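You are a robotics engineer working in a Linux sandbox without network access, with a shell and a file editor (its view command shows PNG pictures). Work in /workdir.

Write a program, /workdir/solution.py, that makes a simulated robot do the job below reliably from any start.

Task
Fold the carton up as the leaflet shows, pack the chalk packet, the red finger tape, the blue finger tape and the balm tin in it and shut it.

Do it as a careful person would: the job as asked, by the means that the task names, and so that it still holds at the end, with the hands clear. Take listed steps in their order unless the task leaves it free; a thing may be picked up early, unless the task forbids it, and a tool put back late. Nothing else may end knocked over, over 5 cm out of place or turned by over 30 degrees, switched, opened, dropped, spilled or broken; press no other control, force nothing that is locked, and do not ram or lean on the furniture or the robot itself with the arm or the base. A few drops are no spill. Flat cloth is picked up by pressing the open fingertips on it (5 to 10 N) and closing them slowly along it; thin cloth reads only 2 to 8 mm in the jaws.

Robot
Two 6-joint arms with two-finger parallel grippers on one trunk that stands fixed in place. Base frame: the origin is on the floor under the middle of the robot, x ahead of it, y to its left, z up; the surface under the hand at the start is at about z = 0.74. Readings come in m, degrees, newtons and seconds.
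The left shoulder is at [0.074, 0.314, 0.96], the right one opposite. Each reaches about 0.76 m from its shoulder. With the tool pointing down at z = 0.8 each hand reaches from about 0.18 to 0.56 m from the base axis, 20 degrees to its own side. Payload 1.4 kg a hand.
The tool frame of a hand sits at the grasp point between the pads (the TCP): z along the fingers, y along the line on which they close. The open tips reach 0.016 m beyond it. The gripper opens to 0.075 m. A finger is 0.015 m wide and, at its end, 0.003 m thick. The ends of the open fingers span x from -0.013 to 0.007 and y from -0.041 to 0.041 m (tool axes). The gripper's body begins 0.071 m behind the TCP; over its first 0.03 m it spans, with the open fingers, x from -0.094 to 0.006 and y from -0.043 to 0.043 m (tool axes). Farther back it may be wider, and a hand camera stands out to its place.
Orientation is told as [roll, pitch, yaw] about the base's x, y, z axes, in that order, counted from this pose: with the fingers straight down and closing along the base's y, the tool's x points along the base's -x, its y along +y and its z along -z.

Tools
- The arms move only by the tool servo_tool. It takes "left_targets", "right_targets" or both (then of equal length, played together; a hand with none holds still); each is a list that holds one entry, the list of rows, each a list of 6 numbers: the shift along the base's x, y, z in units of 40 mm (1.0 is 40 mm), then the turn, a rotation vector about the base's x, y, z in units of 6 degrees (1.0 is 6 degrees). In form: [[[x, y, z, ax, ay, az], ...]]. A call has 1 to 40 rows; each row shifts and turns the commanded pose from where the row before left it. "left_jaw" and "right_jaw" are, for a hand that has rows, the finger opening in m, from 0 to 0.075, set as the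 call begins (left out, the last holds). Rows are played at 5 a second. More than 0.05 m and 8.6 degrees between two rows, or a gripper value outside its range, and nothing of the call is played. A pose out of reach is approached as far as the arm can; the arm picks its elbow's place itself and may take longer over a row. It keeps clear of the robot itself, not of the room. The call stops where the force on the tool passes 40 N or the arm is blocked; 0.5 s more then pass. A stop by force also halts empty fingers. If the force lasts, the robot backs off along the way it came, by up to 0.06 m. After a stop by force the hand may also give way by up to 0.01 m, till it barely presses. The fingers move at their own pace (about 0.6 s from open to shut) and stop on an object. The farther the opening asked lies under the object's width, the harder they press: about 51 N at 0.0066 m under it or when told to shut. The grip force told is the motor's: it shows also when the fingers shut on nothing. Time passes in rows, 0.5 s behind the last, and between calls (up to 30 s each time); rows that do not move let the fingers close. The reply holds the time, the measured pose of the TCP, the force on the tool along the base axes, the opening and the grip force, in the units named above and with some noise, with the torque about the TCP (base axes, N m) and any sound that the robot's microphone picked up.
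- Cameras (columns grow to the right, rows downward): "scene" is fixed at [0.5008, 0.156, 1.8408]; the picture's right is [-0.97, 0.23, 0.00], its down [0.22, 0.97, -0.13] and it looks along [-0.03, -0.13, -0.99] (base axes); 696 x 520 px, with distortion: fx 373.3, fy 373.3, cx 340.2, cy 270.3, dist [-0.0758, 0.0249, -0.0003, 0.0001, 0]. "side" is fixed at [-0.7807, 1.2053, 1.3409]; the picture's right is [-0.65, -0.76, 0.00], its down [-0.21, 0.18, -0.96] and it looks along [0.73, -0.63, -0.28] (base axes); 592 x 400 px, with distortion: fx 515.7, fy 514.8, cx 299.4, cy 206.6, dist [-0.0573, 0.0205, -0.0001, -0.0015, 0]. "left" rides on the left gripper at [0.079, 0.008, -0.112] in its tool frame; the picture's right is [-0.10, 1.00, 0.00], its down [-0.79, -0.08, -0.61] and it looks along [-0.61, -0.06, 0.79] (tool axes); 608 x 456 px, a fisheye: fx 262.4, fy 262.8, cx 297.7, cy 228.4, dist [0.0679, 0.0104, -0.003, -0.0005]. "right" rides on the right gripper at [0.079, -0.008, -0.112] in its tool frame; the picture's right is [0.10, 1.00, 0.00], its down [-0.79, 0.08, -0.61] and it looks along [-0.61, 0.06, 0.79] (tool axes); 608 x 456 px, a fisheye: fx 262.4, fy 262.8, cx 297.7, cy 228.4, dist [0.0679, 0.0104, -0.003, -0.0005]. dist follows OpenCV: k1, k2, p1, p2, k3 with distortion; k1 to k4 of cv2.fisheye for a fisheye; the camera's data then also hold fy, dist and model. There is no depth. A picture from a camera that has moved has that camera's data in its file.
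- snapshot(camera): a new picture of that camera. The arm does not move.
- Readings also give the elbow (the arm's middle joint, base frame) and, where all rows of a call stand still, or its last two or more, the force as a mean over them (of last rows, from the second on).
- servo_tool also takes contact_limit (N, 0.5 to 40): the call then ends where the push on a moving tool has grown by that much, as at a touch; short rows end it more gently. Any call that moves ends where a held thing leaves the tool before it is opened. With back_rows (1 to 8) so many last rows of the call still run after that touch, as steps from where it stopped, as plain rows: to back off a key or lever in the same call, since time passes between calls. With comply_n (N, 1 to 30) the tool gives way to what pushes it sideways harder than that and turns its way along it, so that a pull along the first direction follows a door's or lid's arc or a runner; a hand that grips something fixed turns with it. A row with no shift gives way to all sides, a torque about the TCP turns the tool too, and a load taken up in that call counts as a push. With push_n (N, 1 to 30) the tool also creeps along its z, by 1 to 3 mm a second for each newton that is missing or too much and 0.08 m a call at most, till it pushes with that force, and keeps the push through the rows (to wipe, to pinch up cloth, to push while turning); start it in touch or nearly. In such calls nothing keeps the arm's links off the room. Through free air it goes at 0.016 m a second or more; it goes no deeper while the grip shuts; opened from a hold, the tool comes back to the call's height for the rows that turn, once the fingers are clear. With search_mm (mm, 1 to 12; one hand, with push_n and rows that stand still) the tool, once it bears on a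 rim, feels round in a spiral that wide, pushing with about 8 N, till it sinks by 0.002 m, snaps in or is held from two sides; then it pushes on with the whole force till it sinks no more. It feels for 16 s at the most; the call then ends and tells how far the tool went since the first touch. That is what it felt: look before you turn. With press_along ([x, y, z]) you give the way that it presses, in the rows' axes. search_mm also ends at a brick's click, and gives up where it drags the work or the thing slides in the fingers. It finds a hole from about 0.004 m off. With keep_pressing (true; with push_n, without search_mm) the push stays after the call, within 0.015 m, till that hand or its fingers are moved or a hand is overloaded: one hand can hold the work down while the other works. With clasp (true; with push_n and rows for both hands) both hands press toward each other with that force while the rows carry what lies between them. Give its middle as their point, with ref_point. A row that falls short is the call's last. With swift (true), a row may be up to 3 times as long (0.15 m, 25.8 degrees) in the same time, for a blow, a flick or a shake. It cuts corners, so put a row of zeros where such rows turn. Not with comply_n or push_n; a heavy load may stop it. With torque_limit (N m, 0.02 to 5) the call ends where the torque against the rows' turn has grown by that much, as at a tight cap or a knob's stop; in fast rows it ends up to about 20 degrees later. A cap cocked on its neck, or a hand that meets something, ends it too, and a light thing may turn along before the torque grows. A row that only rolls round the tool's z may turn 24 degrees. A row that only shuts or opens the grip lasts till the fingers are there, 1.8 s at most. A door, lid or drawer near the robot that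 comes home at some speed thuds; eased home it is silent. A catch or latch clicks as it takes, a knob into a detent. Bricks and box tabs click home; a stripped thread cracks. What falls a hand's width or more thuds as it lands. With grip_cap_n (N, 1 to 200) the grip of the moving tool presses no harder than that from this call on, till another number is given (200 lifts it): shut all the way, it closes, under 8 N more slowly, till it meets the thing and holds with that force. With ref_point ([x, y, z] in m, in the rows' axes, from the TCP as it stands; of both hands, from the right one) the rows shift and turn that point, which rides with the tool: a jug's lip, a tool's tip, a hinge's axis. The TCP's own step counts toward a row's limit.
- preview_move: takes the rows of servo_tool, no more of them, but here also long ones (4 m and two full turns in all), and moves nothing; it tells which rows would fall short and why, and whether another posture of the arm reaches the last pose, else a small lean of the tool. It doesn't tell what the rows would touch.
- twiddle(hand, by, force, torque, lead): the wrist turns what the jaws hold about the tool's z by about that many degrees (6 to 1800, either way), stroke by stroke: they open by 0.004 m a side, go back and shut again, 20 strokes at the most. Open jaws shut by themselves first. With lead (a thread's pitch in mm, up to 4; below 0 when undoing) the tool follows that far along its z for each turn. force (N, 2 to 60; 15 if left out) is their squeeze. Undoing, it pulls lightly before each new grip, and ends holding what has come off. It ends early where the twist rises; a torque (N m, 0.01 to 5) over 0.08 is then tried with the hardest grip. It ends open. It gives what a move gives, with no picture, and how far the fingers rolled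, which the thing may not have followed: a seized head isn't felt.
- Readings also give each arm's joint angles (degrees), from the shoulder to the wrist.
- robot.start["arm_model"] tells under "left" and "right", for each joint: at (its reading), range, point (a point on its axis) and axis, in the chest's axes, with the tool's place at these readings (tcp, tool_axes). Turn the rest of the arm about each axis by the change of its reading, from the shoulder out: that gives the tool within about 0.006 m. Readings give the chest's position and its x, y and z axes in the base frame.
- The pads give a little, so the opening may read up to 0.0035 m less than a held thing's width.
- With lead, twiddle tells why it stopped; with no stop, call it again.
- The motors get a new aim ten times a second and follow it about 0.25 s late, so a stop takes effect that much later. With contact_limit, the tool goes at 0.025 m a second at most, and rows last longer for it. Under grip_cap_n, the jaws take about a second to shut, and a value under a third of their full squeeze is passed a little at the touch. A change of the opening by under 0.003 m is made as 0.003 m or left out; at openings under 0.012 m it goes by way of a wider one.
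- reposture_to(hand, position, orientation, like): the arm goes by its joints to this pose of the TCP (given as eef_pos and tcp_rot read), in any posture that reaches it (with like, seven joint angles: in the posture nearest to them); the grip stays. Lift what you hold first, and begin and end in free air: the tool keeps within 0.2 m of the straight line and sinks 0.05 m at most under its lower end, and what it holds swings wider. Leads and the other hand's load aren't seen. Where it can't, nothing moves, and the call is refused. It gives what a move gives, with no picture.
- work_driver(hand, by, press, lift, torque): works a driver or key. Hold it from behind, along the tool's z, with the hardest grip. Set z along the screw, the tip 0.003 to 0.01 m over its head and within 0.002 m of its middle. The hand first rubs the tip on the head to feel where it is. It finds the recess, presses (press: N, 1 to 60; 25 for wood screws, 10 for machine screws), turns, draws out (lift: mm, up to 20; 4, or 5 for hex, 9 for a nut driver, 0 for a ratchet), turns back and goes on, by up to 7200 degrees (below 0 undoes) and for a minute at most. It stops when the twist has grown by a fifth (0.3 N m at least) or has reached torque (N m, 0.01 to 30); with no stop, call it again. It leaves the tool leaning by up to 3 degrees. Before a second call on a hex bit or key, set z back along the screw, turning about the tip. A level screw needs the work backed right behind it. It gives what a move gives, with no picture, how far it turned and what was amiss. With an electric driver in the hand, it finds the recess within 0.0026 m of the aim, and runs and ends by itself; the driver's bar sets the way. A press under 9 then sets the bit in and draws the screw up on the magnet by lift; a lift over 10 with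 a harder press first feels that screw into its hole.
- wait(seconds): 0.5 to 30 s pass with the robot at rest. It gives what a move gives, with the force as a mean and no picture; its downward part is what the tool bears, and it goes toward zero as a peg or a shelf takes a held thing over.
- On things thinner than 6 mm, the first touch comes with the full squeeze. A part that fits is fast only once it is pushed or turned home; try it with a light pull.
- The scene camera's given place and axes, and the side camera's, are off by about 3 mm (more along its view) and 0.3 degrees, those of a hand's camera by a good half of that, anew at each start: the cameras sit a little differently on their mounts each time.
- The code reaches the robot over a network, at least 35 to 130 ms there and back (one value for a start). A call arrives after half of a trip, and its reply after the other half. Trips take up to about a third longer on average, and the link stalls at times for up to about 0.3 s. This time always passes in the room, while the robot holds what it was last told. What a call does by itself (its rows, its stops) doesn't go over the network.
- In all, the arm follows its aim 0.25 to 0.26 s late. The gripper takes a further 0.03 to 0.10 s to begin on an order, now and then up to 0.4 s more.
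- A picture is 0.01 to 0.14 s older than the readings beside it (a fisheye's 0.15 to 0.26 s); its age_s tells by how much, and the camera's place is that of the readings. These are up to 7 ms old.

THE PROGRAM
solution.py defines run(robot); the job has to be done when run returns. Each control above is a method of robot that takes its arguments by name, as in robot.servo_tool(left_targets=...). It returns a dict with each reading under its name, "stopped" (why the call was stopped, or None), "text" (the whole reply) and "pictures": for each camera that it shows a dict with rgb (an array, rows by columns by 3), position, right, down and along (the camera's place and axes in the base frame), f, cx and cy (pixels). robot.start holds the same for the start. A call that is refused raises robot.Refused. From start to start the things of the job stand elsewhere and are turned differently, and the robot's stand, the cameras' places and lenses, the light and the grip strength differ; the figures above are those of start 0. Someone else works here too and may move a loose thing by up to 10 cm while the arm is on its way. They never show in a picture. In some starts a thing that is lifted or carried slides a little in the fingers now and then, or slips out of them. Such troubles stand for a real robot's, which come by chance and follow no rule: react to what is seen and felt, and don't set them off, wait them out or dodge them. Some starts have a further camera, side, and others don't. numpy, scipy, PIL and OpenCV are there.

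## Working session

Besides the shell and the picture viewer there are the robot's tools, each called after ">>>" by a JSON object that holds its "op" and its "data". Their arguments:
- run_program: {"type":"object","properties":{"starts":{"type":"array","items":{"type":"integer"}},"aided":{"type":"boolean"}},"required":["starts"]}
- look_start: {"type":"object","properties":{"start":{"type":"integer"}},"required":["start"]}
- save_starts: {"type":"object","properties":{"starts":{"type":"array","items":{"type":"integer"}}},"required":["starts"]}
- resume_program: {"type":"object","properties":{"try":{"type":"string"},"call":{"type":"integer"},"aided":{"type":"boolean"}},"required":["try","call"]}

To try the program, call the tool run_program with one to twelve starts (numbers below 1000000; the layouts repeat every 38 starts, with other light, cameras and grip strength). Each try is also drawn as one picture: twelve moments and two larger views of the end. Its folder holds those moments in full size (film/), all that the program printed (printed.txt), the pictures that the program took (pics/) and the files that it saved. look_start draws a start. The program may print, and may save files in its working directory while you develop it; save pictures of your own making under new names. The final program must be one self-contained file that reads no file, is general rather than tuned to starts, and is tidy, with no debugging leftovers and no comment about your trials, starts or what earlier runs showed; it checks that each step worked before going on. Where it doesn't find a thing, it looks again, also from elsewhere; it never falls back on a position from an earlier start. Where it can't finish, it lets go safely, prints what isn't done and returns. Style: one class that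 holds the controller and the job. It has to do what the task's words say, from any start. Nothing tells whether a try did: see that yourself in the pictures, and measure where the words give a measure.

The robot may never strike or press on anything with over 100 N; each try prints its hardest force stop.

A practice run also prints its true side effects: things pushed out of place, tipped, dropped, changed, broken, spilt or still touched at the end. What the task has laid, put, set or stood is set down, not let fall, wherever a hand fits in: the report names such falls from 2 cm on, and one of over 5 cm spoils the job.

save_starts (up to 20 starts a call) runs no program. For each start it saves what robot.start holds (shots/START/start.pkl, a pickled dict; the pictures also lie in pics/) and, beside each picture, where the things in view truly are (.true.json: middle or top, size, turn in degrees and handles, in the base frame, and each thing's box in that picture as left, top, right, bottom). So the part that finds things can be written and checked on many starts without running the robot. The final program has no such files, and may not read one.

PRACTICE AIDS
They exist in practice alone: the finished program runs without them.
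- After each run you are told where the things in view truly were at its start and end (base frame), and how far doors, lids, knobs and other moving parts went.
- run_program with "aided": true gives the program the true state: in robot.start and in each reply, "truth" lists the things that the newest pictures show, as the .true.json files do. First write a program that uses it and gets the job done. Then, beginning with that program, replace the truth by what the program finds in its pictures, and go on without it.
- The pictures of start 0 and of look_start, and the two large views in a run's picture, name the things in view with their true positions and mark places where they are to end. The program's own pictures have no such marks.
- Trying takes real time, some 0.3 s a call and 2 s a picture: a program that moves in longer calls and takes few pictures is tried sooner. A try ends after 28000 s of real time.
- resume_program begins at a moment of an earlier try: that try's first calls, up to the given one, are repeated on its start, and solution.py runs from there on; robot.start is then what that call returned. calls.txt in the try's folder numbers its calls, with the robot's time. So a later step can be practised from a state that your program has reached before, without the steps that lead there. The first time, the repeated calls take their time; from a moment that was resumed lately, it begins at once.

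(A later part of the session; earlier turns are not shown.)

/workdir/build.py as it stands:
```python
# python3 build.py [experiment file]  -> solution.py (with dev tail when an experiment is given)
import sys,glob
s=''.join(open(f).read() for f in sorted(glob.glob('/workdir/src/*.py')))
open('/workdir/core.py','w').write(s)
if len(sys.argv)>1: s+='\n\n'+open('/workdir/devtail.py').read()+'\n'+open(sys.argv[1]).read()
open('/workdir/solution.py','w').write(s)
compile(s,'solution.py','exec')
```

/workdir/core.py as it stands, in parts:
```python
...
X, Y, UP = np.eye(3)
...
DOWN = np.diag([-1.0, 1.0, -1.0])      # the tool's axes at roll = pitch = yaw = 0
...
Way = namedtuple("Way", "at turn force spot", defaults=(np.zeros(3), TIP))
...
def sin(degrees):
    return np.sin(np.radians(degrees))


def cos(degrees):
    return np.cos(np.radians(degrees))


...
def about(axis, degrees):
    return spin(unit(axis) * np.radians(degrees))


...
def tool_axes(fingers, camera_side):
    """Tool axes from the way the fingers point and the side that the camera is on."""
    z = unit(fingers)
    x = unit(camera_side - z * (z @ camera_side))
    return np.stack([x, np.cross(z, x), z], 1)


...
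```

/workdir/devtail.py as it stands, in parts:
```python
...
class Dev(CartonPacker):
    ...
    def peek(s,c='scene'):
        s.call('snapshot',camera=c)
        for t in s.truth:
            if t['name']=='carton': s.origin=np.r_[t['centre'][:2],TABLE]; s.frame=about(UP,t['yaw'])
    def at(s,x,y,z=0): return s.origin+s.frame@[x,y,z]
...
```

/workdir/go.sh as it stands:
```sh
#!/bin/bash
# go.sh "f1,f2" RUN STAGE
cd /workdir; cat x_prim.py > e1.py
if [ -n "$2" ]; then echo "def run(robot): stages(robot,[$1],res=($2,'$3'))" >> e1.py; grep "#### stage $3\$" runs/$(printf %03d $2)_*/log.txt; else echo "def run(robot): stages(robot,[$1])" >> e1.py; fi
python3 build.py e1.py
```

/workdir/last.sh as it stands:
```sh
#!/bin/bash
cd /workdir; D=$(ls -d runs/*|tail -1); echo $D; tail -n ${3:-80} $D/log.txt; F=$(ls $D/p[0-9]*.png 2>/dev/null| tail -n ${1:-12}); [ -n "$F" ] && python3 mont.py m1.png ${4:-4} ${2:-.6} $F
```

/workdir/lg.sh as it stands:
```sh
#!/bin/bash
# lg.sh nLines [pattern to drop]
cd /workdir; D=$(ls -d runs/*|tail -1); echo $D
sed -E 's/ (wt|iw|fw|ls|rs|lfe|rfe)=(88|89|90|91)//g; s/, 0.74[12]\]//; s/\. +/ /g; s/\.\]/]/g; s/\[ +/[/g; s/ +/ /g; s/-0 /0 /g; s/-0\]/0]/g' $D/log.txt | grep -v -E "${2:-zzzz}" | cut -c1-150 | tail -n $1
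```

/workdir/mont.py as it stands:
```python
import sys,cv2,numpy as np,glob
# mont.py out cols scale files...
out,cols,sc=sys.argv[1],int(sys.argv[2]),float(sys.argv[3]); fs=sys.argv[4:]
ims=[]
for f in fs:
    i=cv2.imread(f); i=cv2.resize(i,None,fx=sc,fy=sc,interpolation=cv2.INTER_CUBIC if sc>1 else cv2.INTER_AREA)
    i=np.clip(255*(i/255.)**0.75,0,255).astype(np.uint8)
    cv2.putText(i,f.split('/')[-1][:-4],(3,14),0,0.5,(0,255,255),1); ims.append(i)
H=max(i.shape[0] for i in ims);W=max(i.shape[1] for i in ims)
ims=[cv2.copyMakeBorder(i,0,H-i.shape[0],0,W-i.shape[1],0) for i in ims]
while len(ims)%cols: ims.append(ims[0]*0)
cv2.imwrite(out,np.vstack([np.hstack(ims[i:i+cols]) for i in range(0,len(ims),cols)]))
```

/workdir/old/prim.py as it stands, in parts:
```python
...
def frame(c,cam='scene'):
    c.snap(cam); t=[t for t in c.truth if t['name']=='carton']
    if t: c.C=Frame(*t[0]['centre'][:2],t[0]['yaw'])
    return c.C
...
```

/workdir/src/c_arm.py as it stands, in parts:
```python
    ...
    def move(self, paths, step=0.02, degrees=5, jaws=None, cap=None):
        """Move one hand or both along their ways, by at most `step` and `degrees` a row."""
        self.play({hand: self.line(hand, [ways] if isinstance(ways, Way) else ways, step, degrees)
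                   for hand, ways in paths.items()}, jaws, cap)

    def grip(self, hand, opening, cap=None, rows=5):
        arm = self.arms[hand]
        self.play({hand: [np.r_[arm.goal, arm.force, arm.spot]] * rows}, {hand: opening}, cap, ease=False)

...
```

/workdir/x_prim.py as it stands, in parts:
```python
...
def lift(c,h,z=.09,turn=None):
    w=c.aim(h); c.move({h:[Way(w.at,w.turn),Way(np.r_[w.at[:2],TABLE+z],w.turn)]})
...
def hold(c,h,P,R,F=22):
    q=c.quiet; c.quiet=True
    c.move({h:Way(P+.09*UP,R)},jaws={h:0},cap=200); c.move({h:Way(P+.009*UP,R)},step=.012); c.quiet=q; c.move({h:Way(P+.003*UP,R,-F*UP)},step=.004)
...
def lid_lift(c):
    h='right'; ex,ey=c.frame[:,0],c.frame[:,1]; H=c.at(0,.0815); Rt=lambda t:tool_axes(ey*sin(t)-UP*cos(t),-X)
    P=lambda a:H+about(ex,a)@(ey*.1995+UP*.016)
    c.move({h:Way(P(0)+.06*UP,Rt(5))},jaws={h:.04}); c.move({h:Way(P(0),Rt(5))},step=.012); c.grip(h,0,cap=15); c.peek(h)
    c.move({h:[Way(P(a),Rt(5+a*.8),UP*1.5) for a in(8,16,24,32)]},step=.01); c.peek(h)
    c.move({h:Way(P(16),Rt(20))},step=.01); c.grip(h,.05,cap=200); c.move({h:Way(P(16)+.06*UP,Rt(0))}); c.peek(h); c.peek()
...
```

```bash
cd /workdir && cat x_prim.py
```

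```text
def sgn(h): return 1 if h=='left' else -1
def lift(c,h,z=.09,turn=None):
    w=c.aim(h); c.move({h:[Way(w.at,w.turn),Way(np.r_[w.at[:2],TABLE+z],w.turn)]})
def park(c,h):
    lift(c,h,.13); c.move({h:Way(np.array([.33,.33*sgn(h),.88]),DOWN)})
def hold(c,h,P,R,F=22):
    q=c.quiet; c.quiet=True
    c.move({h:Way(P+.09*UP,R)},jaws={h:0},cap=200); c.move({h:Way(P+.009*UP,R)},step=.012); c.quiet=q; c.move({h:Way(P+.003*UP,R,-F*UP)},step=.004)
def drag(c,x,y,yaw,F=12):
    c.peek(); pts={'left':np.array([0,-.06,.003]),'right':np.array([0,.22,.003])}; D=about(UP,yaw); O=np.array([x,y,TABLE])
    a={h:c.at(*pts[h]) for h in HANDS}; b={h:O+D@pts[h] for h in HANDS}; R=DOWN
    c.quiet=True
    c.move({h:Way(a[h]+.06*UP,R) for h in HANDS},jaws={h:0 for h in HANDS},cap=200); c.move({h:Way(a[h]+.006*UP,R) for h in HANDS},step=.012); c.quiet=False
    c.move({h:Way(a[h],R,-F*UP) for h in HANDS},step=.004)
    off={h:(c.place_of(h)-a[h])*[1,1,0] for h in HANDS}
    f={h:unit(b[h]-a[h])*F*.45-F*UP for h in HANDS}
    c.move({h:[Way(a[h],R,f[h]),Way(b[h],R,f[h])] for h in HANDS},step=.008)
    for i in range(1):
        miss={h:(b[h]+off[h]-c.place_of(h))*[1,1,0] for h in HANDS}
        if max(np.linalg.norm(m) for m in miss.values())<.003: break
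        f={h:f[h]+miss[h]*200 for h in HANDS}; c.move({h:Way(b[h],R,f[h]) for h in HANDS})
    p={h:np.r_[c.place_of(h)[:2],TABLE+.003] for h in HANDS}
    c.move({h:[Way(p[h],R,-F*UP),Way(p[h],R),Way(p[h]+.1*UP,R)] for h in HANDS}); c.peek()
def pinch(c,h,H,u,r,cam,a0,top,P=26,N=11,F=3,deg=2):
    e=np.cross(UP,u); e*=np.sign(e@cam)
    T=lambda rho:tool_axes(u*sin(rho)-UP*cos(rho),e)
    sg=np.sign(T(0)[:,1]@u); B=lambda w:np.array([0,-sg*(w/2+.001),.016])
    d=JAW-r*cos(a0)-.005; b=H-u*d+.003*UP; r0=-2.2
    c.quiet=True
    c.move({h:Way(b+.05*UP,T(r0),spot=B(JAW))},jaws={h:JAW},cap=200)
    c.move({h:Way(b+.006*UP,T(r0),spot=B(JAW))},step=.012)
    mid=B(JAW)*[1,.3,1]
    c.move({h:Way(b+T(r0)@(mid-B(JAW)),T(r0),-12*UP,mid)},step=.004)
    tips=lambda t:c.log('  tips',t,*[np.r_[(c.place_of(h,B(c.width(h))*[1,k,1])-H)@np.c_[u,UP]*1e3].round(1) for k in(1,-1)],'w',c.width(h),'g',c.now[h+'_gripper_force'])
    mid=B(JAW)*[1,.85,1]; c.move({h:Way(b+T(r0)@(mid-B(JAW)),T(r0),-P*UP,mid)}); tips('down')
    outer=lambda:c.place_of(h,B(c.width(h))*[1,-1,1])@u
    for w in(.068,.063,.058):
        was=outer(); c.grip(h,w,cap=200,rows=2); tips(w)
        if was-outer()<.0025: break
    w1=c.width(h); c.grip(h,.035,cap=N,rows=2); w=c.width(h); tips('cap')
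    d=w-r*cos(a0); hh=r*sin(a0); b=c.place_of(h,B(w)); b[2]=TABLE+.003; out=f'pinch a0={a0:.0f} N={N} F={F} P={P} w0={w1*1e3:.1f},{w*1e3:.1f}'
    last=r0
    for rho in np.arange(12,top+1,11):
        c.move({h:Way(b,T(rho),-P*UP-u*F,B(c.width(h)-.002))},degrees=deg,jaws={h:0.035}); last=rho
        out+=f' | {rho} w{c.width(h)*1e3:.1f} g{c.now[h+"_gripper_force"]}'
        tips(rho)
        if c.width(h)<r-.003: break
    w=c.width(h)
    c.move({h:Way(b,T(last),-5*UP,spot=B(w))},jaws={h:JAW},cap=200)
    c.move({h:[Way(b+.004*UP,T(last),spot=B(JAW)),Way(b+.05*UP,T(last/2),spot=B(JAW))]}); c.quiet=False; c.log(out); c.peek(h)
def arc(c,h,H,u,r,cam,a0,end,lean=15,tilt=7,k=.22,N=5,w=JAW):
    e=np.cross(UP,u); e=e*np.sign(e@cam)
    R=about(np.cross(UP,e),lean)@tool_axes(-u*sin(tilt)-UP*cos(tilt),e)
    T=np.array([.002,np.sign(R[:,1]@u)*w/2,.016])
    rad=lambda a:u*cos(a)+UP*sin(a); tan=lambda a:-u*sin(a)+UP*cos(a)
    def P(a):
        m=min(np.interp(a,[60,110],[.010,.013]),r*sin(min(a,90))-.002); return H+.0015*UP+(rad(a)*r-m*UP-u*m*sin(tilt) if a<86-tilt else rad(a)*(r-m)-tan(a)*.0015)
    c.quiet=True
    c.move({h:Way(P(a0)+u*.012+.06*UP,R,spot=T)},jaws={h:w},cap=200); c.move({h:Way(P(a0)+u*.012,R,spot=T)},step=.012); c.quiet=False
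    c.move({h:Way(P(a0),R,-rad(a0)*N,T)},step=.01)
    A=np.linspace(a0+15,end,int((end-a0)/15))
    F=c.lead(h,[(Way(P(a),R,-rad(a)*N*np.clip((75-a)/40,0,1),T),tan(a)) for a in A],k/r,12); c.log('F',F); c.peek(h)
    if end>160: c.move({h:Way(P(end),R,-14*UP,T)}); c.peek(h)
    c.move({h:[Way(H+rad(a)*(r-.008)-tan(a)*.003,R,spot=T) for a in np.arange(end,85,-12)]+[Way(H+u*.012+UP*.08,R,spot=T)]},step=.015); c.peek(h)
HR=about(X,30)@DOWN; HL=about(X,-30)@DOWN
def place(c): drag(c,.405,.085,180)
def pinches(c):
    c.move({'right':Way(np.array([.33,-.25,.88]),DOWN)})
    for s,n in((-1,'left side'),(1,'right side')):
        for i in range(4):
            a=c.ang.get(n,0)
            if a>18: break
            lift(c,'left',.06)
            pinch(c,'left',c.at(s*.0965,-.02),s*c.frame[:,0],.0492,Y,a,34)
def arcs(c):
    lift(c,'left',.1); c.move({'left':Way(c.at(0,-.1,.11),c.aim('left').turn)})
    hold(c,'right',c.at(0,.065),HR); c.peek('left')
    for s,n in((-1,'left side'),(1,'right side')):
        arc(c,'left',c.at(s*.0965,-.025),s*c.frame[:,0],.0492,Y,c.ang[n],145)
def ear1(c,h,sx,sy,a0):
    out,o=sx*c.frame[:,0],sy*c.frame[:,1]; H=c.at(sx*.0965,sy*.078,.012); r=.047
    def plan(ahead,lean,tilt):
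        L=[]
        for i,a in enumerate(np.r_[a0-17,a0-3,np.linspace(a0+5,85,10),60,30]):
            e=o*cos(a)-out*sin(a); t=-o*sin(a)-out*cos(a); y=np.interp(a,[0,50],[0,ahead]); cam=o*cos(y)-out*sin(y); f=-o*sin(y)-out*cos(y)
            R=tool_axes(-UP-cam*np.tan(np.radians(lean))+f*np.tan(np.radians(tilt)),cam)
            L.append(Way(H+e*r-t*np.interp(a-y,[0,60],[.0015,.007])+UP*.008*np.clip(a/60,0,1),R,t*2*(1<i<12),np.array([0,-np.sign(R[:,1]@f)*.03,.016])))
        c.var=(ahead,lean,tilt)
        return [L[0]._replace(at=L[0].at+.05*UP)]+L+[L[-1]._replace(at=L[-1].at+.045*UP)]
    c.quiet=True; c.grip(h,.06,cap=200,rows=3)
    L=c.choose(h,(plan(a,l,t) for a in(35,20,5) for l,t in((20,8),(28,8),(28,3)))); c.log('ear1',sx,sy,c.var)
    c.move({h:L[0]}); c.move({h:L[1]},step=.012); c.move({h:L[2:7]},step=.012); c.peek(h); c.move({h:L[7:13]},step=.012); c.peek(h); c.move({h:L[13:]},step=.012); c.peek(h)
def ear2(c,h,sx,sy,a0,last):
    out,o=sx*c.frame[:,0],sy*c.frame[:,1]; H=c.at(sx*.0975,sy*.078,.027); r=.041
    end=180-np.degrees(np.arcsin((last-.006)/r))
    A=np.r_[a0-25,a0,65,80,100,115,130,145,end]; W=np.r_[[.055]*5,.050,.044,.034,last]
    def plan(ahead,lean,tilt):
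        L=[]
        for i,(a,w) in enumerate(zip(A,W)):
            e=o*cos(a)-out*sin(a); t=-o*sin(a)-out*cos(a); y=np.interp(a,[40,105],[ahead,0]); cam=o*cos(y)-out*sin(y)
            R=tool_axes(-UP*cos(lean)-cam*sin(lean)+X*sin(tilt),cam)
            L.append(Way(H+e*r-t*.006,R,t*np.interp(a,[a0,70,100,130],[0,1.5,1.5,0]),np.array([0,np.sign(R[:,1]@-out)*(w/2+.002),.016])))
        c.var=(ahead,lean,tilt)
        return [L[0]._replace(at=L[0].at+.038*UP)]+L+[L[-1]._replace(at=L[-1].at+.04*UP)]
    L=c.choose(h,(plan(a,l,t) for a in(30,15,0) for l,t in((20,0),(28,0),(20,-6),(28,6),(28,12)))); c.log('ear2',sx,sy,c.var)
    c.move({h:L[0]},jaws={h:.055}); c.move({h:L[1]},step=.012)
    c.move({h:L[2:6]},step=.012); c.peek(h)
    c.move({h:L[6:8]},step=.008,jaws={h:W[6]}); c.quiet=False; c.move({h:L[8:10]},step=.008,jaws={h:last}); c.peek(h)
    c.quiet=True
    c.move({h:L[10]},step=.008,jaws={h:last+.012}); c.peek(h); c.quiet=False
def ear(c,h,sx,sy,last):
    n=('right' if sx>0 else 'left')+(' back' if sy>0 else ' front')+' ear'
    ear1(c,h,sx,sy,c.ang[n]); ear2(c,h,sx,sy,c.ang[n],last)
def sides(c):
    c.peek('left')
    for s,n in((1,'right side'),(-1,'left side')):
        c.move({'left':Way(c.at(0,-.05,.1),c.aim('left').turn)})
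        for F in(12,14,16):
            if c.ang[n]<87.5: press(c,'left',c.at(s*.0965,-.025),s*c.frame[:,0],.0492,Y,150,F,[15])
def back_ears(c):
    lift(c,'right',.09); c.move({'right':Way(c.at(0,.16,.09),tool_axes(-UP,-Y))})
    hold(c,'left',c.at(0,-.05),HL,15); c.peek('right')
    ear(c,'right',1,1,.014); ear(c,'right',-1,1,.014)
def front_ears(c):
    lift(c,'left',.09); c.move({'left':Way(c.at(0,-.16,.09),tool_axes(-UP,Y))}); lift(c,'right',.1)
    hold(c,'right',c.at(0,.108),HR,24); c.peek('left')
    ear(c,'left',1,-1,.014); ear(c,'left',-1,-1,.014)
def front_pinch(c):
    lift(c,'left',.09); c.move({'left':Way(c.at(0,-.15,.09),DOWN)}); c.peek('left')
    for i in range(3):
        a=c.ang['wall top']+c.ang['inner wall']
        if a>15: break
        pinch(c,'left',c.at(0,-.134),-c.frame[:,1],.050,-X,a,34,N=11)
def chain_end(c,back=0):
    a=np.cumsum([c.ang[n] for n in('front wall','wall top','inner wall')]); L=np.array([.0492,.0067,.0466-back])
    return -.0815-L@cos(a),.0015+L@sin(a)
def front_up(c):
    lift(c,'right',.1); hold(c,'right',c.at(.01,.01),about(X,18)@DOWN,22); c.peek('left')
    h='left'; ex,ey=c.frame[:,0],c.frame[:,1]; y,z=chain_end(c); tilt=45
    R=tool_axes(ey*sin(tilt)-UP*cos(tilt),-X); T=np.array([0,np.sign(R[:,1]@-ey)*JAW/2,.016])
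    p=c.at(0,y+z-.006,.005); r=-(y+z-.006)-.0815
    c.move({h:Way(c.at(0,y-.012,.06),R,spot=T)},jaws={h:JAW},cap=200); c.move({h:Way(c.at(0,y-.012,.005),R,spot=T)},step=.012)
    rad=lambda a:-ey*cos(a)+UP*sin(a); tan=lambda a:ey*sin(a)+UP*cos(a)
    L=[Way(p,R,ey*2,T)]
    for a in np.linspace(8,105,16):
        L.append(Way(c.at(0,-.0815)+rad(a)*np.interp(a,[4,30,100],[r,.072,.07]),R,-rad(a)*np.interp(a,[30,60],[2,0])+tan(a)*3.5*min(1,a/20),T))
    c.move({h:L[:1]},step=.01); c.peek(h); c.move({h:L[1:6]},step=.01); c.peek(h);c.move({h:L[6:11]},step=.01); c.peek(h); c.move({h:L[11:]},step=.01); c.peek(h)
    c.move({h:[Way(c.at(0,-.11,.07),R,spot=T),Way(c.at(0,-.15,.075),R,spot=T),Way(c.at(0,-.17,.12),R,spot=T)]}); c.peek(h)
def front_roll(c):
    h='left'; ex,ey=c.frame[:,0],c.frame[:,1]; x=0; r=.013
    Rt=lambda th:tool_axes(-UP*cos(th)+ey*sin(th),ex); R=Rt(25)
    B=lambda w:np.array([0,np.sign(R[:,1]@ey)*(w/2+.001),.016]); w=.045; c.quiet=True
    def P(b,fw,F,w,th=25):
        t=ey*cos(b)-UP*sin(b); m=np.clip(b-33,0,90)
        return Way(c.at(x,-.0815-.0492*cos(fw)+.0067*sin(m)+r*sin(b),.0015+.0492*sin(fw)+.0067*cos(m)+r*cos(b))-t*.002,Rt(th),F,B(w))
    N=lambda b:(ey*cos(b)-UP*sin(b))
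    c.move({h:Way(c.at(x,-.16,.12),R,spot=B(w))},jaws={h:w},cap=200); c.move({h:Way(c.at(x,-.15,.068),R,spot=B(w))},step=.012)
    c.quiet=False
    c.move({h:[Way(c.at(x,-.12,.068),R,spot=B(w)),P(20,90,N(10)*4,w)]},step=.01); c.peek(h)
    c.move({h:[P(45,90,N(45)*11,w)]},step=.005); c.peek(h)
    c.move({h:[P(65,90,N(65)*13,w)]},step=.005); c.peek(h)
    c.move({h:[P(82,88,-14*UP,w)]},step=.005); c.peek(h)
    w=.026
    c.move({h:[P(90,88,-14*UP,w)]},step=.005,jaws={h:w}); c.peek(h)
    for z,th in((.044,22),(.036,15),(.026,8)):
        c.move({h:Way(c.at(x,-.083+w*cos(th),z),Rt(th),-13*UP,B(w))},step=.005); c.peek(h)
    c.move({h:Way(c.at(x,-.078,.020),Rt(0),-8*UP)},jaws={h:.016},step=.006); c.peek(h)
    c.move({h:Way(c.at(x,-.078,.016),Rt(0),-8*UP)},jaws={h:.009},step=.006); c.grip(h,.009,rows=3); c.peek(h)
def let_go(c):
    h='left'; c.grip(h,.03); c.peek(h); c.grip(h,.06); c.peek(h); lift(c,h,.1); c.peek(h)
def press(c,h,H,u,r,cam,end,F,secs,lean=15,tilt=7):
    e=np.cross(UP,u); e=e*np.sign(e@cam)
    R=about(np.cross(UP,e),lean)@tool_axes(-u*sin(tilt)-UP*cos(tilt),e); T=np.array([.002,np.sign(R[:,1]@u)*JAW/2,.016])
    rad=lambda a:u*cos(a)+UP*sin(a); tan=lambda a:-u*sin(a)+UP*cos(a); c.quiet=True
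    P=lambda a:H+.0015*UP+rad(a)*(r-.011)-tan(a)*.0015
    c.move({h:[Way(H+u*.035+UP*.08,R,spot=T),Way(H+u*.035+UP*.035,R,spot=T)]},step=.015)
    c.quiet=False
    c.move({h:[Way(P(a),R,unit(tan(a)-UP*np.interp(a,[120,150],[0,1]))*np.interp(a,[70,135,end+.1],[0,5,F]),T) for a in np.linspace(75,end,14)]},step=.01); c.peek(h)
    for t in secs: c.call('wait',seconds=t); c.peek(h)
    c.quiet=True; c.move({h:[Way(H+rad(a)*(r-.008)-tan(a)*.003,R,spot=T) for a in np.arange(end,85,-12)]+[Way(H+u*.012+UP*.08,R,spot=T)]},step=.015); c.peek(h); c.quiet=False
def creep(c):
    s=1; H=c.at(s*.0965,-.025); u=s*c.frame[:,0]
    press(c,'left',H,u,.0492,Y,140,5.5,[15,15])
    press(c,'left',H,u,.0492,Y,140,5.5,[30,30])
    press(c,'left',H,u,.0492,Y,140,5.5,[30,30,30,30])
    s=-1; H=c.at(s*.0965,-.025); u=s*c.frame[:,0]; c.move({'left':Way(c.at(0,-.05,.1),c.aim('left').turn)})
    press(c,'left',H,u,.0492,Y,146,8,[])
    press(c,'left',H,u,.0492,Y,146,8,[30])
    press(c,'left',H,u,.0492,Y,152,11,[])
    press(c,'left',H,u,.0492,Y,160,14,[])
    c.call('wait',seconds=30); c.peek('left')
def shear(c):
    h='left'; ex,ey=c.frame[:,0],c.frame[:,1]; x=0; N=30
    Rt=lambda th:tool_axes(-UP*cos(th)+ey*sin(th),ex); sg=np.sign(Rt(0)[:,1]@ey); c.quiet=False
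    c.take_over('right'); lift(c,'right',.1); c.move({'right':Way(c.at(0,.2,.12),c.aim('right').turn)})
    c.grip(h,0,cap=N,rows=3); p=c.place_of(h); hh=TABLE+.051-p[2]; top=p+UP*hh-ey*.0045
    for th in(0,5,10,15,20,25):
        w=.009+hh*sin(th); M=N*(hh+.012)*min(1,th/4+.3); F=15
        R=Rt(-th); S=np.array([0,-sg*w/2,.016-hh]); d=ey*M/F
        c.move({h:Way(top+d,R,-F*UP,S+R.T@d)},degrees=2,step=.01); c.peek(h)
    c.move({h:Way(p,Rt(-10))},jaws={h:.03},cap=200); c.peek(h)
def top(c):
    h='left'; ex,ey=c.frame[:,0],c.frame[:,1]; R=tool_axes(-UP,ey); c.quiet=False
    c.move({h:Way(c.at(0,-.13,.1),c.aim(h).turn)}); lift(c,'right',.1); c.move({'right':Way(c.at(0,.2,.12),c.aim('right').turn)})
    c.move({h:Way(c.at(0,-.077,.08),R)},jaws={h:0}); c.move({h:Way(c.at(0,-.077,.058),R)},step=.005); c.peek(h)
    for F in(6,12,18,24,30):
        c.move({h:Way(c.at(0,-.077,.053),R,-F*UP)}); c.peek('left')
    lift(c,h,.09); c.peek(h)
def lid_pinch(c):
    h='right'; ex,ey=c.frame[:,0],c.frame[:,1]
    for g in HANDS: c.find_command(g)
    c.move({h:Way(c.at(0,.22,.1),tool_axes(-UP,-Y))},jaws={h:JAW}); c.peek(h)
    for s,n in((1,'right lid wing'),(-1,'left lid wing')):
        for i in range(3):
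            a=c.ang.get(n,0)
            if a>17: break
            lift(c,h,.06); pinch(c,h,c.at(s*.092,.22),s*ex,.0407,-Y,a,34)
    lift(c,h,.09); c.move({h:Way(c.at(0,.28,.09),DOWN)})
    for i in range(1):
        a=c.ang.get('lid flap',0)
        if a>17: break
        pinch(c,h,c.at(0,.2835),ey,.0415,-X,a,34,N=11); c.peek()
def wings(c):
    h='right'; ex,ey=c.frame[:,0],c.frame[:,1]
    lift(c,h,.1); c.move({h:Way(c.at(0,.28,.1),tool_axes(-UP,-Y))})
    lift(c,'left',.11); hold(c,'left',c.at(0,.16),HL); c.peek(h)
    for s,n in((-1,'left lid wing'),(1,'right lid wing')):
        arc(c,h,c.at(s*.092,.245),s*ex,.0407,-Y,c.ang[n],168,k=.18)
def flap(c):
    h='right'; ex,ey=c.frame[:,0],c.frame[:,1]
    lift(c,h,.1); c.move({h:Way(c.at(0,.34,.08),tool_axes(-UP*cos(35)-ey*sin(35),-X))})
    lift(c,'left',.03); hold(c,'left',c.at(0,.195),HL)
    arc(c,h,c.at(0,.2835),ey,.0415,-X,c.ang['lid flap'],168,lean=0,tilt=35,k=.25,w=.04)
def lid_lift(c):
    h='right'; ex,ey=c.frame[:,0],c.frame[:,1]; H=c.at(0,.0815); Rt=lambda t:tool_axes(ey*sin(t)-UP*cos(t),-X)
    P=lambda a:H+about(ex,a)@(ey*.1995+UP*.016)
    c.move({h:Way(P(0)+.06*UP,Rt(5))},jaws={h:.04}); c.move({h:Way(P(0),Rt(5))},step=.012); c.grip(h,0,cap=15); c.peek(h)
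    c.move({h:[Way(P(a),Rt(5+a*.8),UP*1.5) for a in(8,16,24,32)]},step=.01); c.peek(h)
    c.move({h:Way(P(16),Rt(20))},step=.01); c.grip(h,.05,cap=200); c.move({h:Way(P(16)+.06*UP,Rt(0))}); c.peek(h); c.peek()
def lid_point(c,b,l,d=.125):
    ex,ey=c.frame[:,0],c.frame[:,1]; D=lambda a:ey*cos(a)+UP*sin(a)
    return c.at(0,.0815,.0015)+D(b)*.049+D(b+l)*d-D(b+l+90)*.002,D(b+l+90)
def back_up(c):
    h='right'; ex,ey=c.frame[:,0],c.frame[:,1]; tilt=45; a0=c.ang['back wall']+c.ang['lid']*.75
    R=tool_axes(-ey*sin(tilt)-UP*cos(tilt),-X); T=np.array([0,np.sign(R[:,1]@ey)*JAW/2,.016])
    p=lid_point(c,a0,0,.153)[0]; z=max(TABLE+.006,p[2]-.028)
    c.move({h:[Way(p+ey*.05+.07*UP,R,spot=T),Way(np.r_[p[:2],z]+ey*.03,R,spot=T),Way(np.r_[p[:2],z]-ey*.018,R,spot=T)]},jaws={h:JAW},step=.015); c.peek(h)
    F=1.5
    for A in((15,25,35),(45,55,65),(75,85,93)):
        F=c.lead(h,[(Way(p,R,spot=T),n) for p,n in(lid_point(c,a,5,.128) for a in A)],F,5); c.peek(h)
    c.peek()
def shut(c):
    h='right'; ex,ey=c.frame[:,0],c.frame[:,1]; tilt=45; F=1.5
    R=tool_axes(-ey*sin(tilt)-UP*cos(tilt),-X); T=np.array([0,np.sign(R[:,1]@ey)*JAW/2,.016])
    F=c.lead(h,[(Way(p,R,spot=T),n) for p,n in(lid_point(c,90,l,.115) for l in(15,25,35))],F,5); c.peek(h)
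    w=c.aim('left'); c.move({'left':[Way(w.at,w.turn),Way(w.at+.02*UP-ey*.03,w.turn),Way(w.at+.05*UP-ey*.14,w.turn)]}); c.peek('left')
    for A in((45,55),(62,70),(76,),(83,),(90,)):
        F=c.lead(h,[(Way(p,R,spot=T),n) for p,n in(lid_point(c,90,l,.115) for l in A)],F,8); c.peek('left')
    p,n=lid_point(c,90,90,.115)
    for F in(10,20): c.move({h:Way(p,R,n*F-ey*F*.2,T)}); c.peek('left')
    c.peek()
def off(c):
    h='right'; w=c.aim(h,c.arms[h].spot); c.move({h:[w._replace(force=0*UP),w._replace(force=0*UP,at=w.at+.02*UP)]}); c.peek('left'); c.move({h:Way(c.at(0,.2,.2),w.turn)}); c.peek('left'); c.peek()
def fix_ear(c):
    h='right'; lift(c,'left',.11); hold(c,'left',c.at(0,-.079,.05),HL,12); lift(c,h,.1); c.move({h:Way(c.at(0,.16,.1),tool_axes(-UP,-Y))})
    ear2(c,h,1,1,70,.009); lift(c,h,.1); c.move({h:Way(c.at(0,.33,.1),DOWN)})
```

View /workdir/start0/pics/000_scene.png

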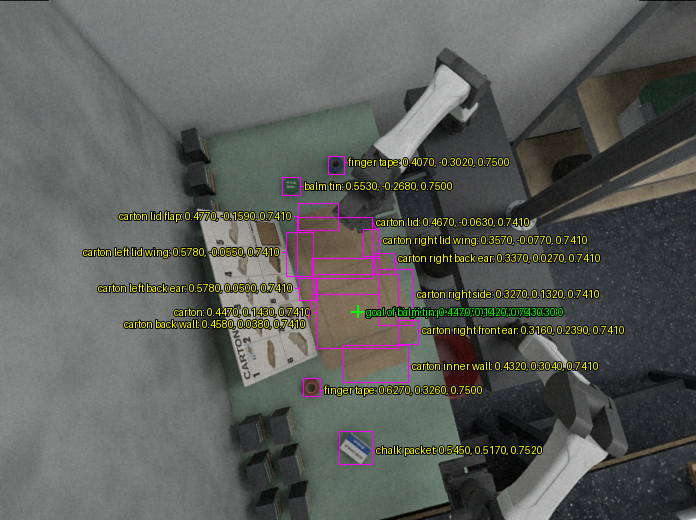

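```bash
cd /workdir && ./last.sh 8 .6 60 | cut -c1-170; ls runs/052_start23 | head -50
```

```text
runs/052_start23
693 r [ 393. -252.  839.] err [-2.1 -1.9 -0.9] dr [-0.  0.  0.] F [0. 0. 0.] w 21.4 g 0.0
693 #### stage lid_lift
695 r [ 396. -198.  816.] err [ 2.6  2.8 -0.2] dr [ 0. -1.  0.] F [-0. -0. -0.] w 40.3 g 0.1
697 r [ 391. -201.  755.] err [-3.2 -0.3 -1.5] dr [-0.  0. -0.] F [0. 0. 1.] w 40.3 g 0.0
698 r [ 388. -203.  751.] err [-5.5 -2.5 -4.7] dr [-1.  1.  1.] F [-0.  1.  2.] w 2.6 g 18.0
699     right lf=95 wt=89 fw=89 iw=90 lfe=90 rlw=97 llw=97 rs=92 ls=90 ([0.384, 0.08, 0.742], -178.0, 0)
701 r [ 387. -172.  865.] err [-5.5 -9.8  5.9] dr [-2.  2.  1.] F [ 0.  1. -0.] w 2.6 g 18.1
702     right lf=90 wt=89 fw=90 iw=90 l=12 lfe=90 rlw=97 llw=97 rs=92 ls=90 ([0.384, 0.081, 0.75], -178.0, 6)
704 r [ 387. -197.  809.] err [-6.5 -8.2 -1.4] dr [-2.  2.  1.] F [0. 1. 0.] w 2.6 g 18.4
705 r [ 391. -192.  807.] err [-2.3 -3.  -3.4] dr [0. 0. 1.] F [-0.  1.  2.] w 49.6 g 0.1
707 r [ 390. -191.  869.] err [-3.4 -2.  -1.1] dr [-1.  1.  0.] F [0. 0. 1.] w 49.6 g 0.2
708     right fw=89 wt=89 iw=90 rfe=90 lf=98 rs=92 ls=90 rlw=97 llw=97 ([0.383, 0.08, 0.741], -178.0, 0)
709     scene fw=89 wt=89 iw=90 rfe=90 lf=98 rs=92 ls=90 rlw=97 llw=97 ([0.383, 0.08, 0.741], -178.0, 0)
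709 #### stage back_up
711 r [ 388. -185.  743.] err [-4.3  0.  -3.3] dr [-0.  0.  0.] F [ 0. -1.  2.] w 74.6 g 0.4
712     right lf=98 fw=89 iw=90 wt=89 rfe=90 rlw=97 llw=97 rs=92 ls=90 ([0.384, 0.098, 0.741], -179.0, 0)
714 r [ 381. -151.  798.] err [-7.   1.   1.9] dr [0. 1. 0.] F [1. 0. 1.] w 74.6 g 0.1
716 r [ 389. -136.  830.] err [0.6 3.3 5.5] dr [1. 0. 0.] F [1. 0. 1.] w 74.6 g 0.1
718 r [ 387. -120.  854.] err [-0.6  2.8  3.2] dr [1. 0. 0.] F [ 0. -0. -0.] w 74.6 g 0.1
719     right fw=89 iw=90 wt=89 rfe=90 rs=92 ls=90 lf=98 rlw=97 llw=97 ([0.384, 0.1, 0.742], -179.0, 0)
721 r [387. -99. 874.] err [-0.4  0.5  1.4] dr [0. 0. 0.] F [ 0.  0. -0.] w 74.6 g 0.2
723 r [386. -74. 892.] err [-0.6  0.9  0.7] dr [-0.  0.  0.] F [ 0. -0.  0.] w 74.6 g 0.0
725 r [384. -48. 907.] err [-2.5 -0.4  1.3] dr [-0.  0.  0.] F [0. 0. 0.] w 74.6 g 0.0
726     right fw=89 iw=90 wt=89 rfe=90 rs=92 ls=90 rbe=94 lbe=87 ([0.384, 0.1, 0.742], -179.0, 0)
728 r [386. -17. 914.] err [-0.4  1.6 -0.2] dr [-0. -0.  0.] F [ 0. -1.  1.] w 74.6 g 0.1
730 r [386.  14. 919.] err [0.  1.3 1. ] dr [ 0. -0. -0.] F [-0. -1.  0.] w 74.6 g 0.0
732 r [385.  38. 918.] err [-0.2  1.2  0.1] dr [ 0. -0.  0.] F [ 0. -0.  0.] w 74.6 g 0.0
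733     right fw=89 iw=90 wt=89 rfe=90 rs=92 ls=90 rbe=94 lbe=87 ([0.384, 0.1, 0.742], -179.0, 0)
734     scene fw=89 iw=90 wt=89 rfe=90 rs=92 ls=90 rbe=94 lbe=87 ([0.384, 0.1, 0.742], -179.0, 0)
734 #### stage shut
736 r [382.  51. 901.] err [-3.1  4.4 -1.2] dr [0. 0. 0.] F [ 0. -0.  1.] w 74.6 g 0.1
738 r [384.  68. 896.] err [-0.6  2.4  0.1] dr [ 0. -0.  0.] F [-0. -0.  0.] w 74.6 g 0.0
740 r [385.  83. 888.] err [0.6 0.4 1.8] dr [ 0. -0.  0.] F [0. 0. 0.] w 74.6 g 0.0
741     right fw=89 iw=90 wt=89 rfe=90 rs=92 ls=90 rbe=94 lbe=87 ([0.384, 0.1, 0.742], -179.0, 0)
743 l [379. 301. 843.] err [-0.   0.8  0.2] dr [0. 0. 0.] F [-0. -0. -0.] w 0.0 g 42.3
744     left wt=89 iw=90 fw=89 rfe=90 rs=92 ls=90 rbe=94 lbe=87 ([0.387, 0.084, 0.741], -179.0, 0)
746 r [384.  80. 870.] err [-3.2 -2.4 -3.2] dr [-1.  1. -0.] F [0. 0. 0.] w 74.6 g 0.1
748 r [386.  96. 859.] err [-0.4  0.7  1. ] dr [0. 0. 0.] F [ 0.  0. -0.] w 74.6 g 0.2
749     left wt=89 iw=90 fw=89 rfe=90 ls=90 rs=92 lbe=87 rbe=94 ([0.387, 0.084, 0.741], -179.0, 0)
751 r [387. 103. 848.] err [-0.1  0.5  2.2] dr [ 0. -0. -0.] F [ 0. -0.  0.] w 74.6 g 0.2
753 r [385. 110. 830.] err [-1.6  0.5 -1.2] dr [-0. -0.  0.] F [ 0. -1.  1.] w 74.6 g 0.1
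754     left wt=89 iw=90 fw=89 rfe=90 ls=90 rs=92 rbe=94 lbe=87 ([0.387, 0.084, 0.741], -179.0, 0)
756 r [386. 114. 821.] err [-0.3  0.9  1.2] dr [-0. -1.  0.] F [ 0. -0.  1.] w 74.6 g 0.0
757     left wt=89 iw=90 fw=89 rfe=90 ls=90 rs=92 rbe=94 lbe=87 ([0.387, 0.084, 0.741], -179.0, 0)
759 r [383. 114. 803.] err [-3.5 -2.8 -3.7] dr [-1.  1. -0.] F [ 0. -0.  0.] w 74.6 g 0.0
760     left wt=89 iw=90 fw=89 rfe=90 rs=92 ls=90 rbe=94 lbe=87 ([0.387, 0.084, 0.741], -179.0, 0)
762 r [383. 115. 791.] err [-3.1 -2.4 -2. ] dr [-1.  0. -0.] F [-0. -0.  1.] w 74.6 g 0.2
763     left wt=89 iw=90 fw=89 rfe=90 ls=90 rs=92 rbe=94 lbe=87 ([0.387, 0.084, 0.741], -179.0, 0)
765 r [370.  94. 744.] err [-16.4 -23.1 -48.9] dr [-7.  2. -2.] F [-1. -1. -1.] w 74.6 g 0.0
766     left iw=90 wt=89 fw=89 rfe=90 rs=92 ls=90 rbe=94 lbe=87 ([0.387, 0.084, 0.741], -179.0, 0)
768 r [372.  97. 746.] err [-14.2 -20.7 -46.3] dr [-7.  2. -1.] F [ -1.  -1. -11.] w 73.9 g 0.0
769     left iw=90 wt=89 fw=89 rfe=90 rs=92 ls=90 rbe=94 lbe=87 ([0.387, 0.084, 0.741], -179.0, 0)
770     scene iw=90 wt=89 fw=89 rfe=90 rs=92 ls=90 rbe=94 lbe=87 ([0.387, 0.084, 0.741], -179.0, 0)
770 #### stage off
772 r [387. 117. 811.] err [ 0.5 -0.3 -1.9] dr [-1. -1. -1.] F [-0. -1.  3.] w 74.6 g 0.0
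773     left wt=89 iw=90 fw=89 rfe=90 ls=90 rs=92 rbe=94 lbe=87 ([0.387, 0.084, 0.742], -179.0, 0)
775 r [ 391. -117.  941.] err [ 0.1 -1.4  1.2] dr [-0.  0. -1.] F [-0.  0. -0.] w 74.6 g 0.0
776     left wt=89 fw=89 iw=90 rfe=90 lf=98 rlw=97 llw=97 lbe=87 ([0.387, 0.084, 0.742], -179.0, 0)
777     scene wt=89 fw=89 iw=90 rfe=90 lf=98 rlw=97 llw=97 lbe=87 ([0.387, 0.084, 0.742], -179.0, 0)
777 #### stage end
calls.txt
film
film.png
log.txt
p0550ri.pkl
p0550ri.png
p0581ri.pkl
p0581ri.png
p0584ri.pkl
p0584ri.png
p0587ri.pkl
p0587ri.png
p0612ri.pkl
p0612ri.png
p0615ri.pkl
p0615ri.png
p0618ri.pkl
p0618ri.png
p0655ri.pkl
p0655ri.png
p0658ri.pkl
p0658ri.png
p0661ri.pkl
p0661ri.png
p0681ri.pkl
p0681ri.png
p0686ri.pkl
p0686ri.png
p0689ri.pkl
p0689ri.png
p0699ri.pkl
p0699ri.png
p0702ri.pkl
p0702ri.png
p0708ri.pkl
p0708ri.png
p0709sc.pkl
p0709sc.png
p0712ri.pkl
p0712ri.png
p0719ri.pkl
p0719ri.png
p0726ri.pkl
p0726ri.png
p0733ri.pkl
p0733ri.png
p0734sc.pkl
p0734sc.png
p0741ri.pkl
p0741ri.png
```

```bash
cd /workdir && python3 mont.py m1.png 3 .8 runs/052_start23/p0689ri.png runs/052_start23/p0699ri.png runs/052_start23/p0702ri.png runs/052_start23/p0709sc.png runs/052_start23/p0744le.png runs/052_start23/p0733ri.png; cat mont.py; ls pics | head
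```

```text
import sys,cv2,numpy as np,glob
# mont.py out cols scale files...
out,cols,sc=sys.argv[1],int(sys.argv[2]),float(sys.argv[3]); fs=sys.argv[4:]
ims=[]
for f in fs:
    i=cv2.imread(f); i=cv2.resize(i,None,fx=sc,fy=sc,interpolation=cv2.INTER_CUBIC if sc>1 else cv2.INTER_AREA)
    i=np.clip(255*(i/255.)**0.75,0,255).astype(np.uint8)
    cv2.putText(i,f.split('/')[-1][:-4],(3,14),0,0.5,(0,255,255),1); ims.append(i)
H=max(i.shape[0] for i in ims);W=max(i.shape[1] for i in ims)
ims=[cv2.copyMakeBorder(i,0,H-i.shape[0],0,W-i.shape[1],0) for i in ims]
while len(ims)%cols: ims.append(ims[0]*0)
cv2.imwrite(out,np.vstack([np.hstack(ims[i:i+cols]) for i in range(0,len(ims),cols)]))
```

View /workdir/m1.png

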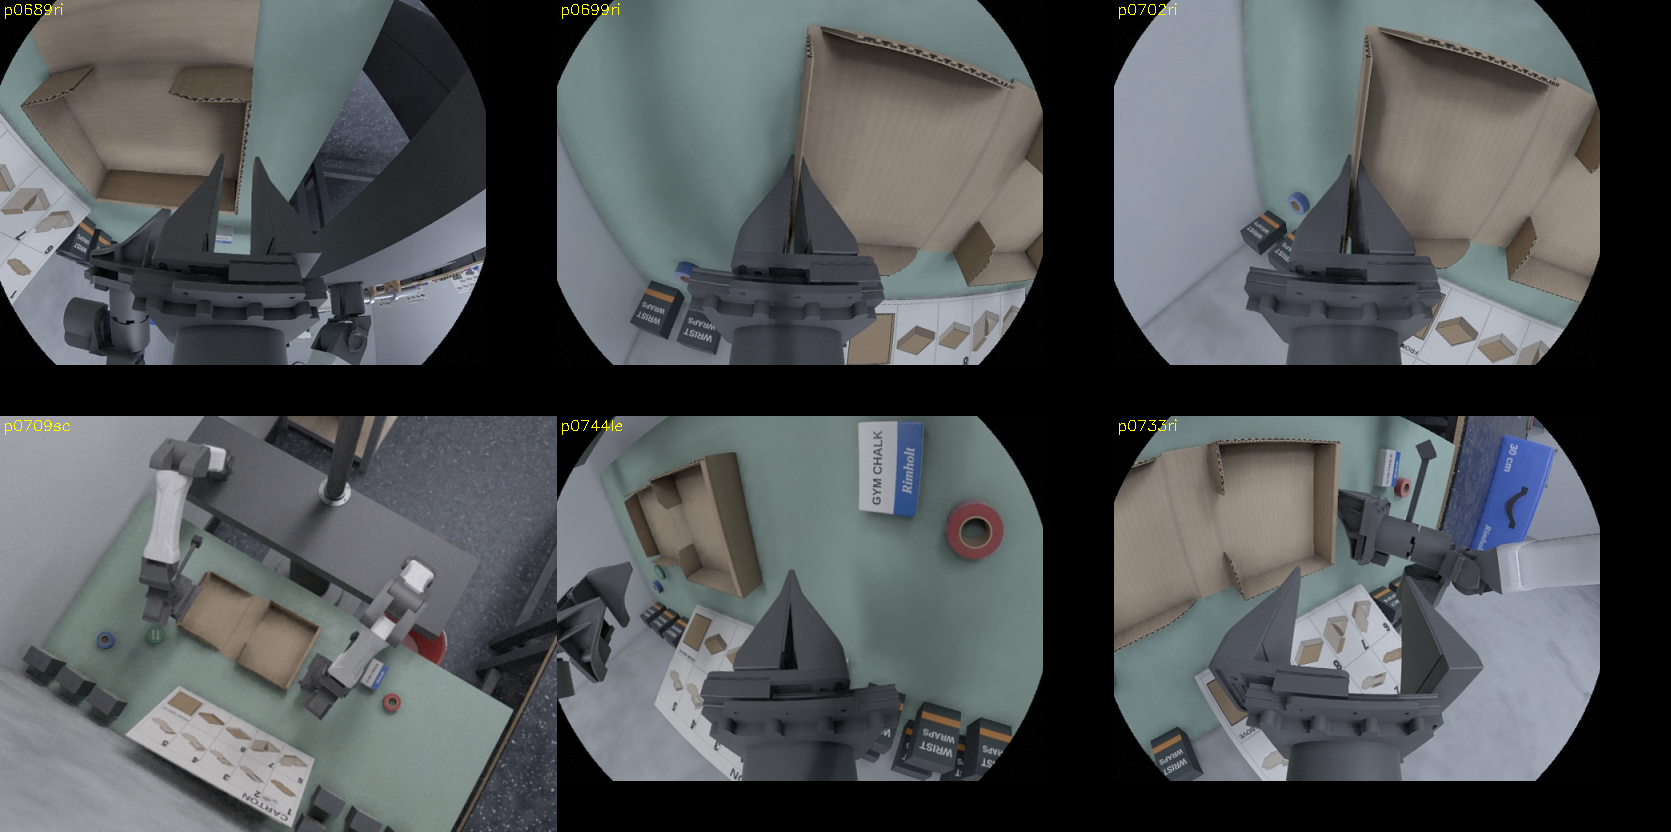

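```bash
cd /workdir && python3 - <<'E'
import re
s=open('x_prim.py').read()
old=s[s.index("def lid_lift(c):"):s.index("def lid_point")]
new='''def lid_lift(c):
    h='right'; ex,ey=c.frame[:,0],c.frame[:,1]; Rt=lambda t:tool_axes(ey*sin(t)-UP*cos(t),-X)
    lift(c,'left',.11); hold(c,'left',c.at(0,.0),about(X,-20)@DOWN,22); c.peek(); H=c.at(0,.0815)
    P=lambda a:H+about(ex,a)@(ey*.1995+UP*.016)
    c.move({h:Way(P(0)+.06*UP,Rt(5))},jaws={h:.04}); c.move({h:Way(P(0),Rt(5))},step=.012); c.grip(h,0,cap=15); c.peek(h)
    c.move({h:[Way(P(a),Rt(5+a*.8),UP*1.5+ey*2) for a in(8,16,24,32,40,48)]},step=.01); c.peek(h); c.peek()
    c.move({h:[Way(P(a),Rt(5+a*.8)) for a in(36,24)]},step=.01); c.grip(h,.05,cap=200); c.move({h:Way(P(24)+.06*UP-.02*ey,Rt(10))}); c.peek(h); c.peek()
'''
s=s.replace(old,new); open('x_prim.py','w').write(s)
E
./go.sh "lid_lift,back_up,shut,off" 52 lid_lift
```

```text
693 #### stage lid_lift
```

>>> {"op": "resume_program", "data": {"try": "runs/052_start23", "call": 693, "aided": true}}

```text
start 23: the program ran to its end; ended at 850 s after 16 calls; force stops 0; side effects: kit box is still touched; kit box flap is still touched; picture: runs/053_start23/film.png
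truly, at the start (base frame, m): carton middle [0.348, 0.058, 0.741], turned -174.0 degrees; chalk packet middle [0.317, 0.348, 0.752], turned -179.0 degrees; carton inside top [0.348, 0.057, 0.743], turned -174.0 degrees; finger tape middle [0.357, 0.425, 0.75], turned -7.0 degrees; finger tape middle [0.62, -0.343, 0.75], turned 4.0 degrees; balm tin middle [0.534, -0.228, 0.75], turned 34.0 degrees; carton inner wall middle [0.332, 0.219, 0.741], turned to -0.0 degrees (shut 90.0, open 0.0); carton wall top middle [0.335, 0.192, 0.741], turned to -0.0 degrees (shut 90.0, open 0.0); carton front wall middle [0.338, 0.164, 0.741], turned to -0.0 degrees (shut 90.0, open 0.0); carton left front ear middle [0.458, 0.177, 0.741], turned to -0.0 degrees (shut 90.0, open 0.0); carton right back ear middle [0.238, -0.059, 0.741], turned to 0.0 degrees (shut 90.0, open 0.0); carton right front ear middle [0.217, 0.153, 0.741], turned to -0.0 degrees (shut 90.0, open 0.0); carton right lid wing middle [0.259, -0.162, 0.741], turned to 0.0 degrees (shut 90.0, open 0.0); carton back wall middle [0.359, -0.047, 0.741], turned to -0.0 degrees (shut 90.0, open 0.0); carton right side middle [0.228, 0.046, 0.741], turned to 0.0 degrees (shut 90.0, open 0.0); carton lid middle [0.369, -0.148, 0.741], turned to 0.0 degrees (shut 90.0, open 0.0)
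truly, at the end (base frame, m): carton middle [0.384, 0.08, 0.741], turned -178.0 degrees; chalk packet middle [0.317, 0.348, 0.752], turned -179.0 degrees; carton inside top [0.384, 0.079, 0.743], turned -178.0 degrees; finger tape middle [0.357, 0.425, 0.75], turned -7.0 degrees; finger tape middle [0.62, -0.343, 0.75], turned 4.0 degrees; balm tin middle [0.534, -0.228, 0.75], turned 34.0 degrees; carton lid flap middle [0.392, -0.201, 0.762], turned to 95.1 degrees (shut 90.0, open 0.0); carton inner wall middle [0.381, 0.155, 0.767], turned to 90.3 degrees (shut 90.0, open 0.0); carton front wall middle [0.381, 0.162, 0.766], turned to 89.4 degrees (shut 90.0, open 0.0); carton wall top middle [0.381, 0.159, 0.791], turned to 88.9 degrees (shut 90.0, open 0.0); carton lid middle [0.39, -0.127, 0.742], turned to -0.0 degrees (shut 90.0, open 0.0); carton right side middle [0.288, 0.077, 0.766], turned to 91.5 degrees (shut 90.0, open 0.0); carton left front ear middle [0.448, 0.161, 0.766], turned to 89.6 degrees (shut 90.0, open 0.0); carton left side middle [0.48, 0.083, 0.766], turned to 90.1 degrees (shut 90.0, open 0.0); carton right back ear middle [0.318, 0.002, 0.765], turned to 94.3 degrees (shut 90.0, open 0.0); carton right lid wing middle [0.3, -0.133, 0.76], turned to 97.0 degrees (shut 90.0, open 0.0)
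truly, parts that move: carton inner wall turns from 90 (shut) to 0 (open) degrees: -0 at the start, -0 to 90.3 on the way, 90.3 at the end; carton wall top turns from 90 (shut) to 0 (open) degrees: -0 at the start, -0 to 89 on the way, 88.9 at the end; carton front wall turns from 90 (shut) to 0 (open) degrees: -0 at the start, -0 to 89.4 on the way, 89.4 at the end; carton left front ear turns from 90 (shut) to 0 (open) degrees: -0 at the start, -0 to 89.6 on the way, 89.6 at the end; carton right back ear turns from 90 (shut) to 0 (open) degrees: 0 at the start, 0 to 172 on the way, 94.3 at the end; carton right front ear turns from 90 (shut) to 0 (open) degrees: -0 at the start, -0 to -0 on the way, -0 at the end; carton right lid wing turns from 90 (shut) to 0 (open) degrees: 0 at the start, 0 to 172 on the way, 97 at the end; carton back wall turns from 90 (shut) to 0 (open) degrees: -0 at the start, -0.1 to -0 on the way, 0 at the end
```

```bash
cd /workdir && ./lg.sh 80 " l \["
```

```text
runs/053_start23
693 #### stage lid_lift
702 scene rs=92 lf=98 rbe=94 lbe=87 ([0.384, 0.08, -178.0, 0)
704 r [396 -200 816] err [2 0.8 0.1] dr [0 0 1] F [0 0 0] w 40.3 g 0.1
706 r [389 -203 754] err [-4.5 -1.6 -2.3] dr [0 0 0] F [0 0 2] w 40.3 g 0.0
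707 r [387 -203 750] err [-6.4 -2.1 -5.9] dr [-1 1 2] F [0 1 3] w 2.6 g 18.4
708 right lf=95 rs=92 rbe=94 rlw=97 ([0.384, 0.08, -178.0, 0)
708 EXC [('stages', 373), ('lid_lift', 615), ('move', 244), ('line', 237)] Fault('the right hand cannot reach [0.392 -0.156 0.866]')
709 scene lf=95 rs=92 rbe=94 rlw=97 ([0.384, 0.08, -178.0, 0)
```

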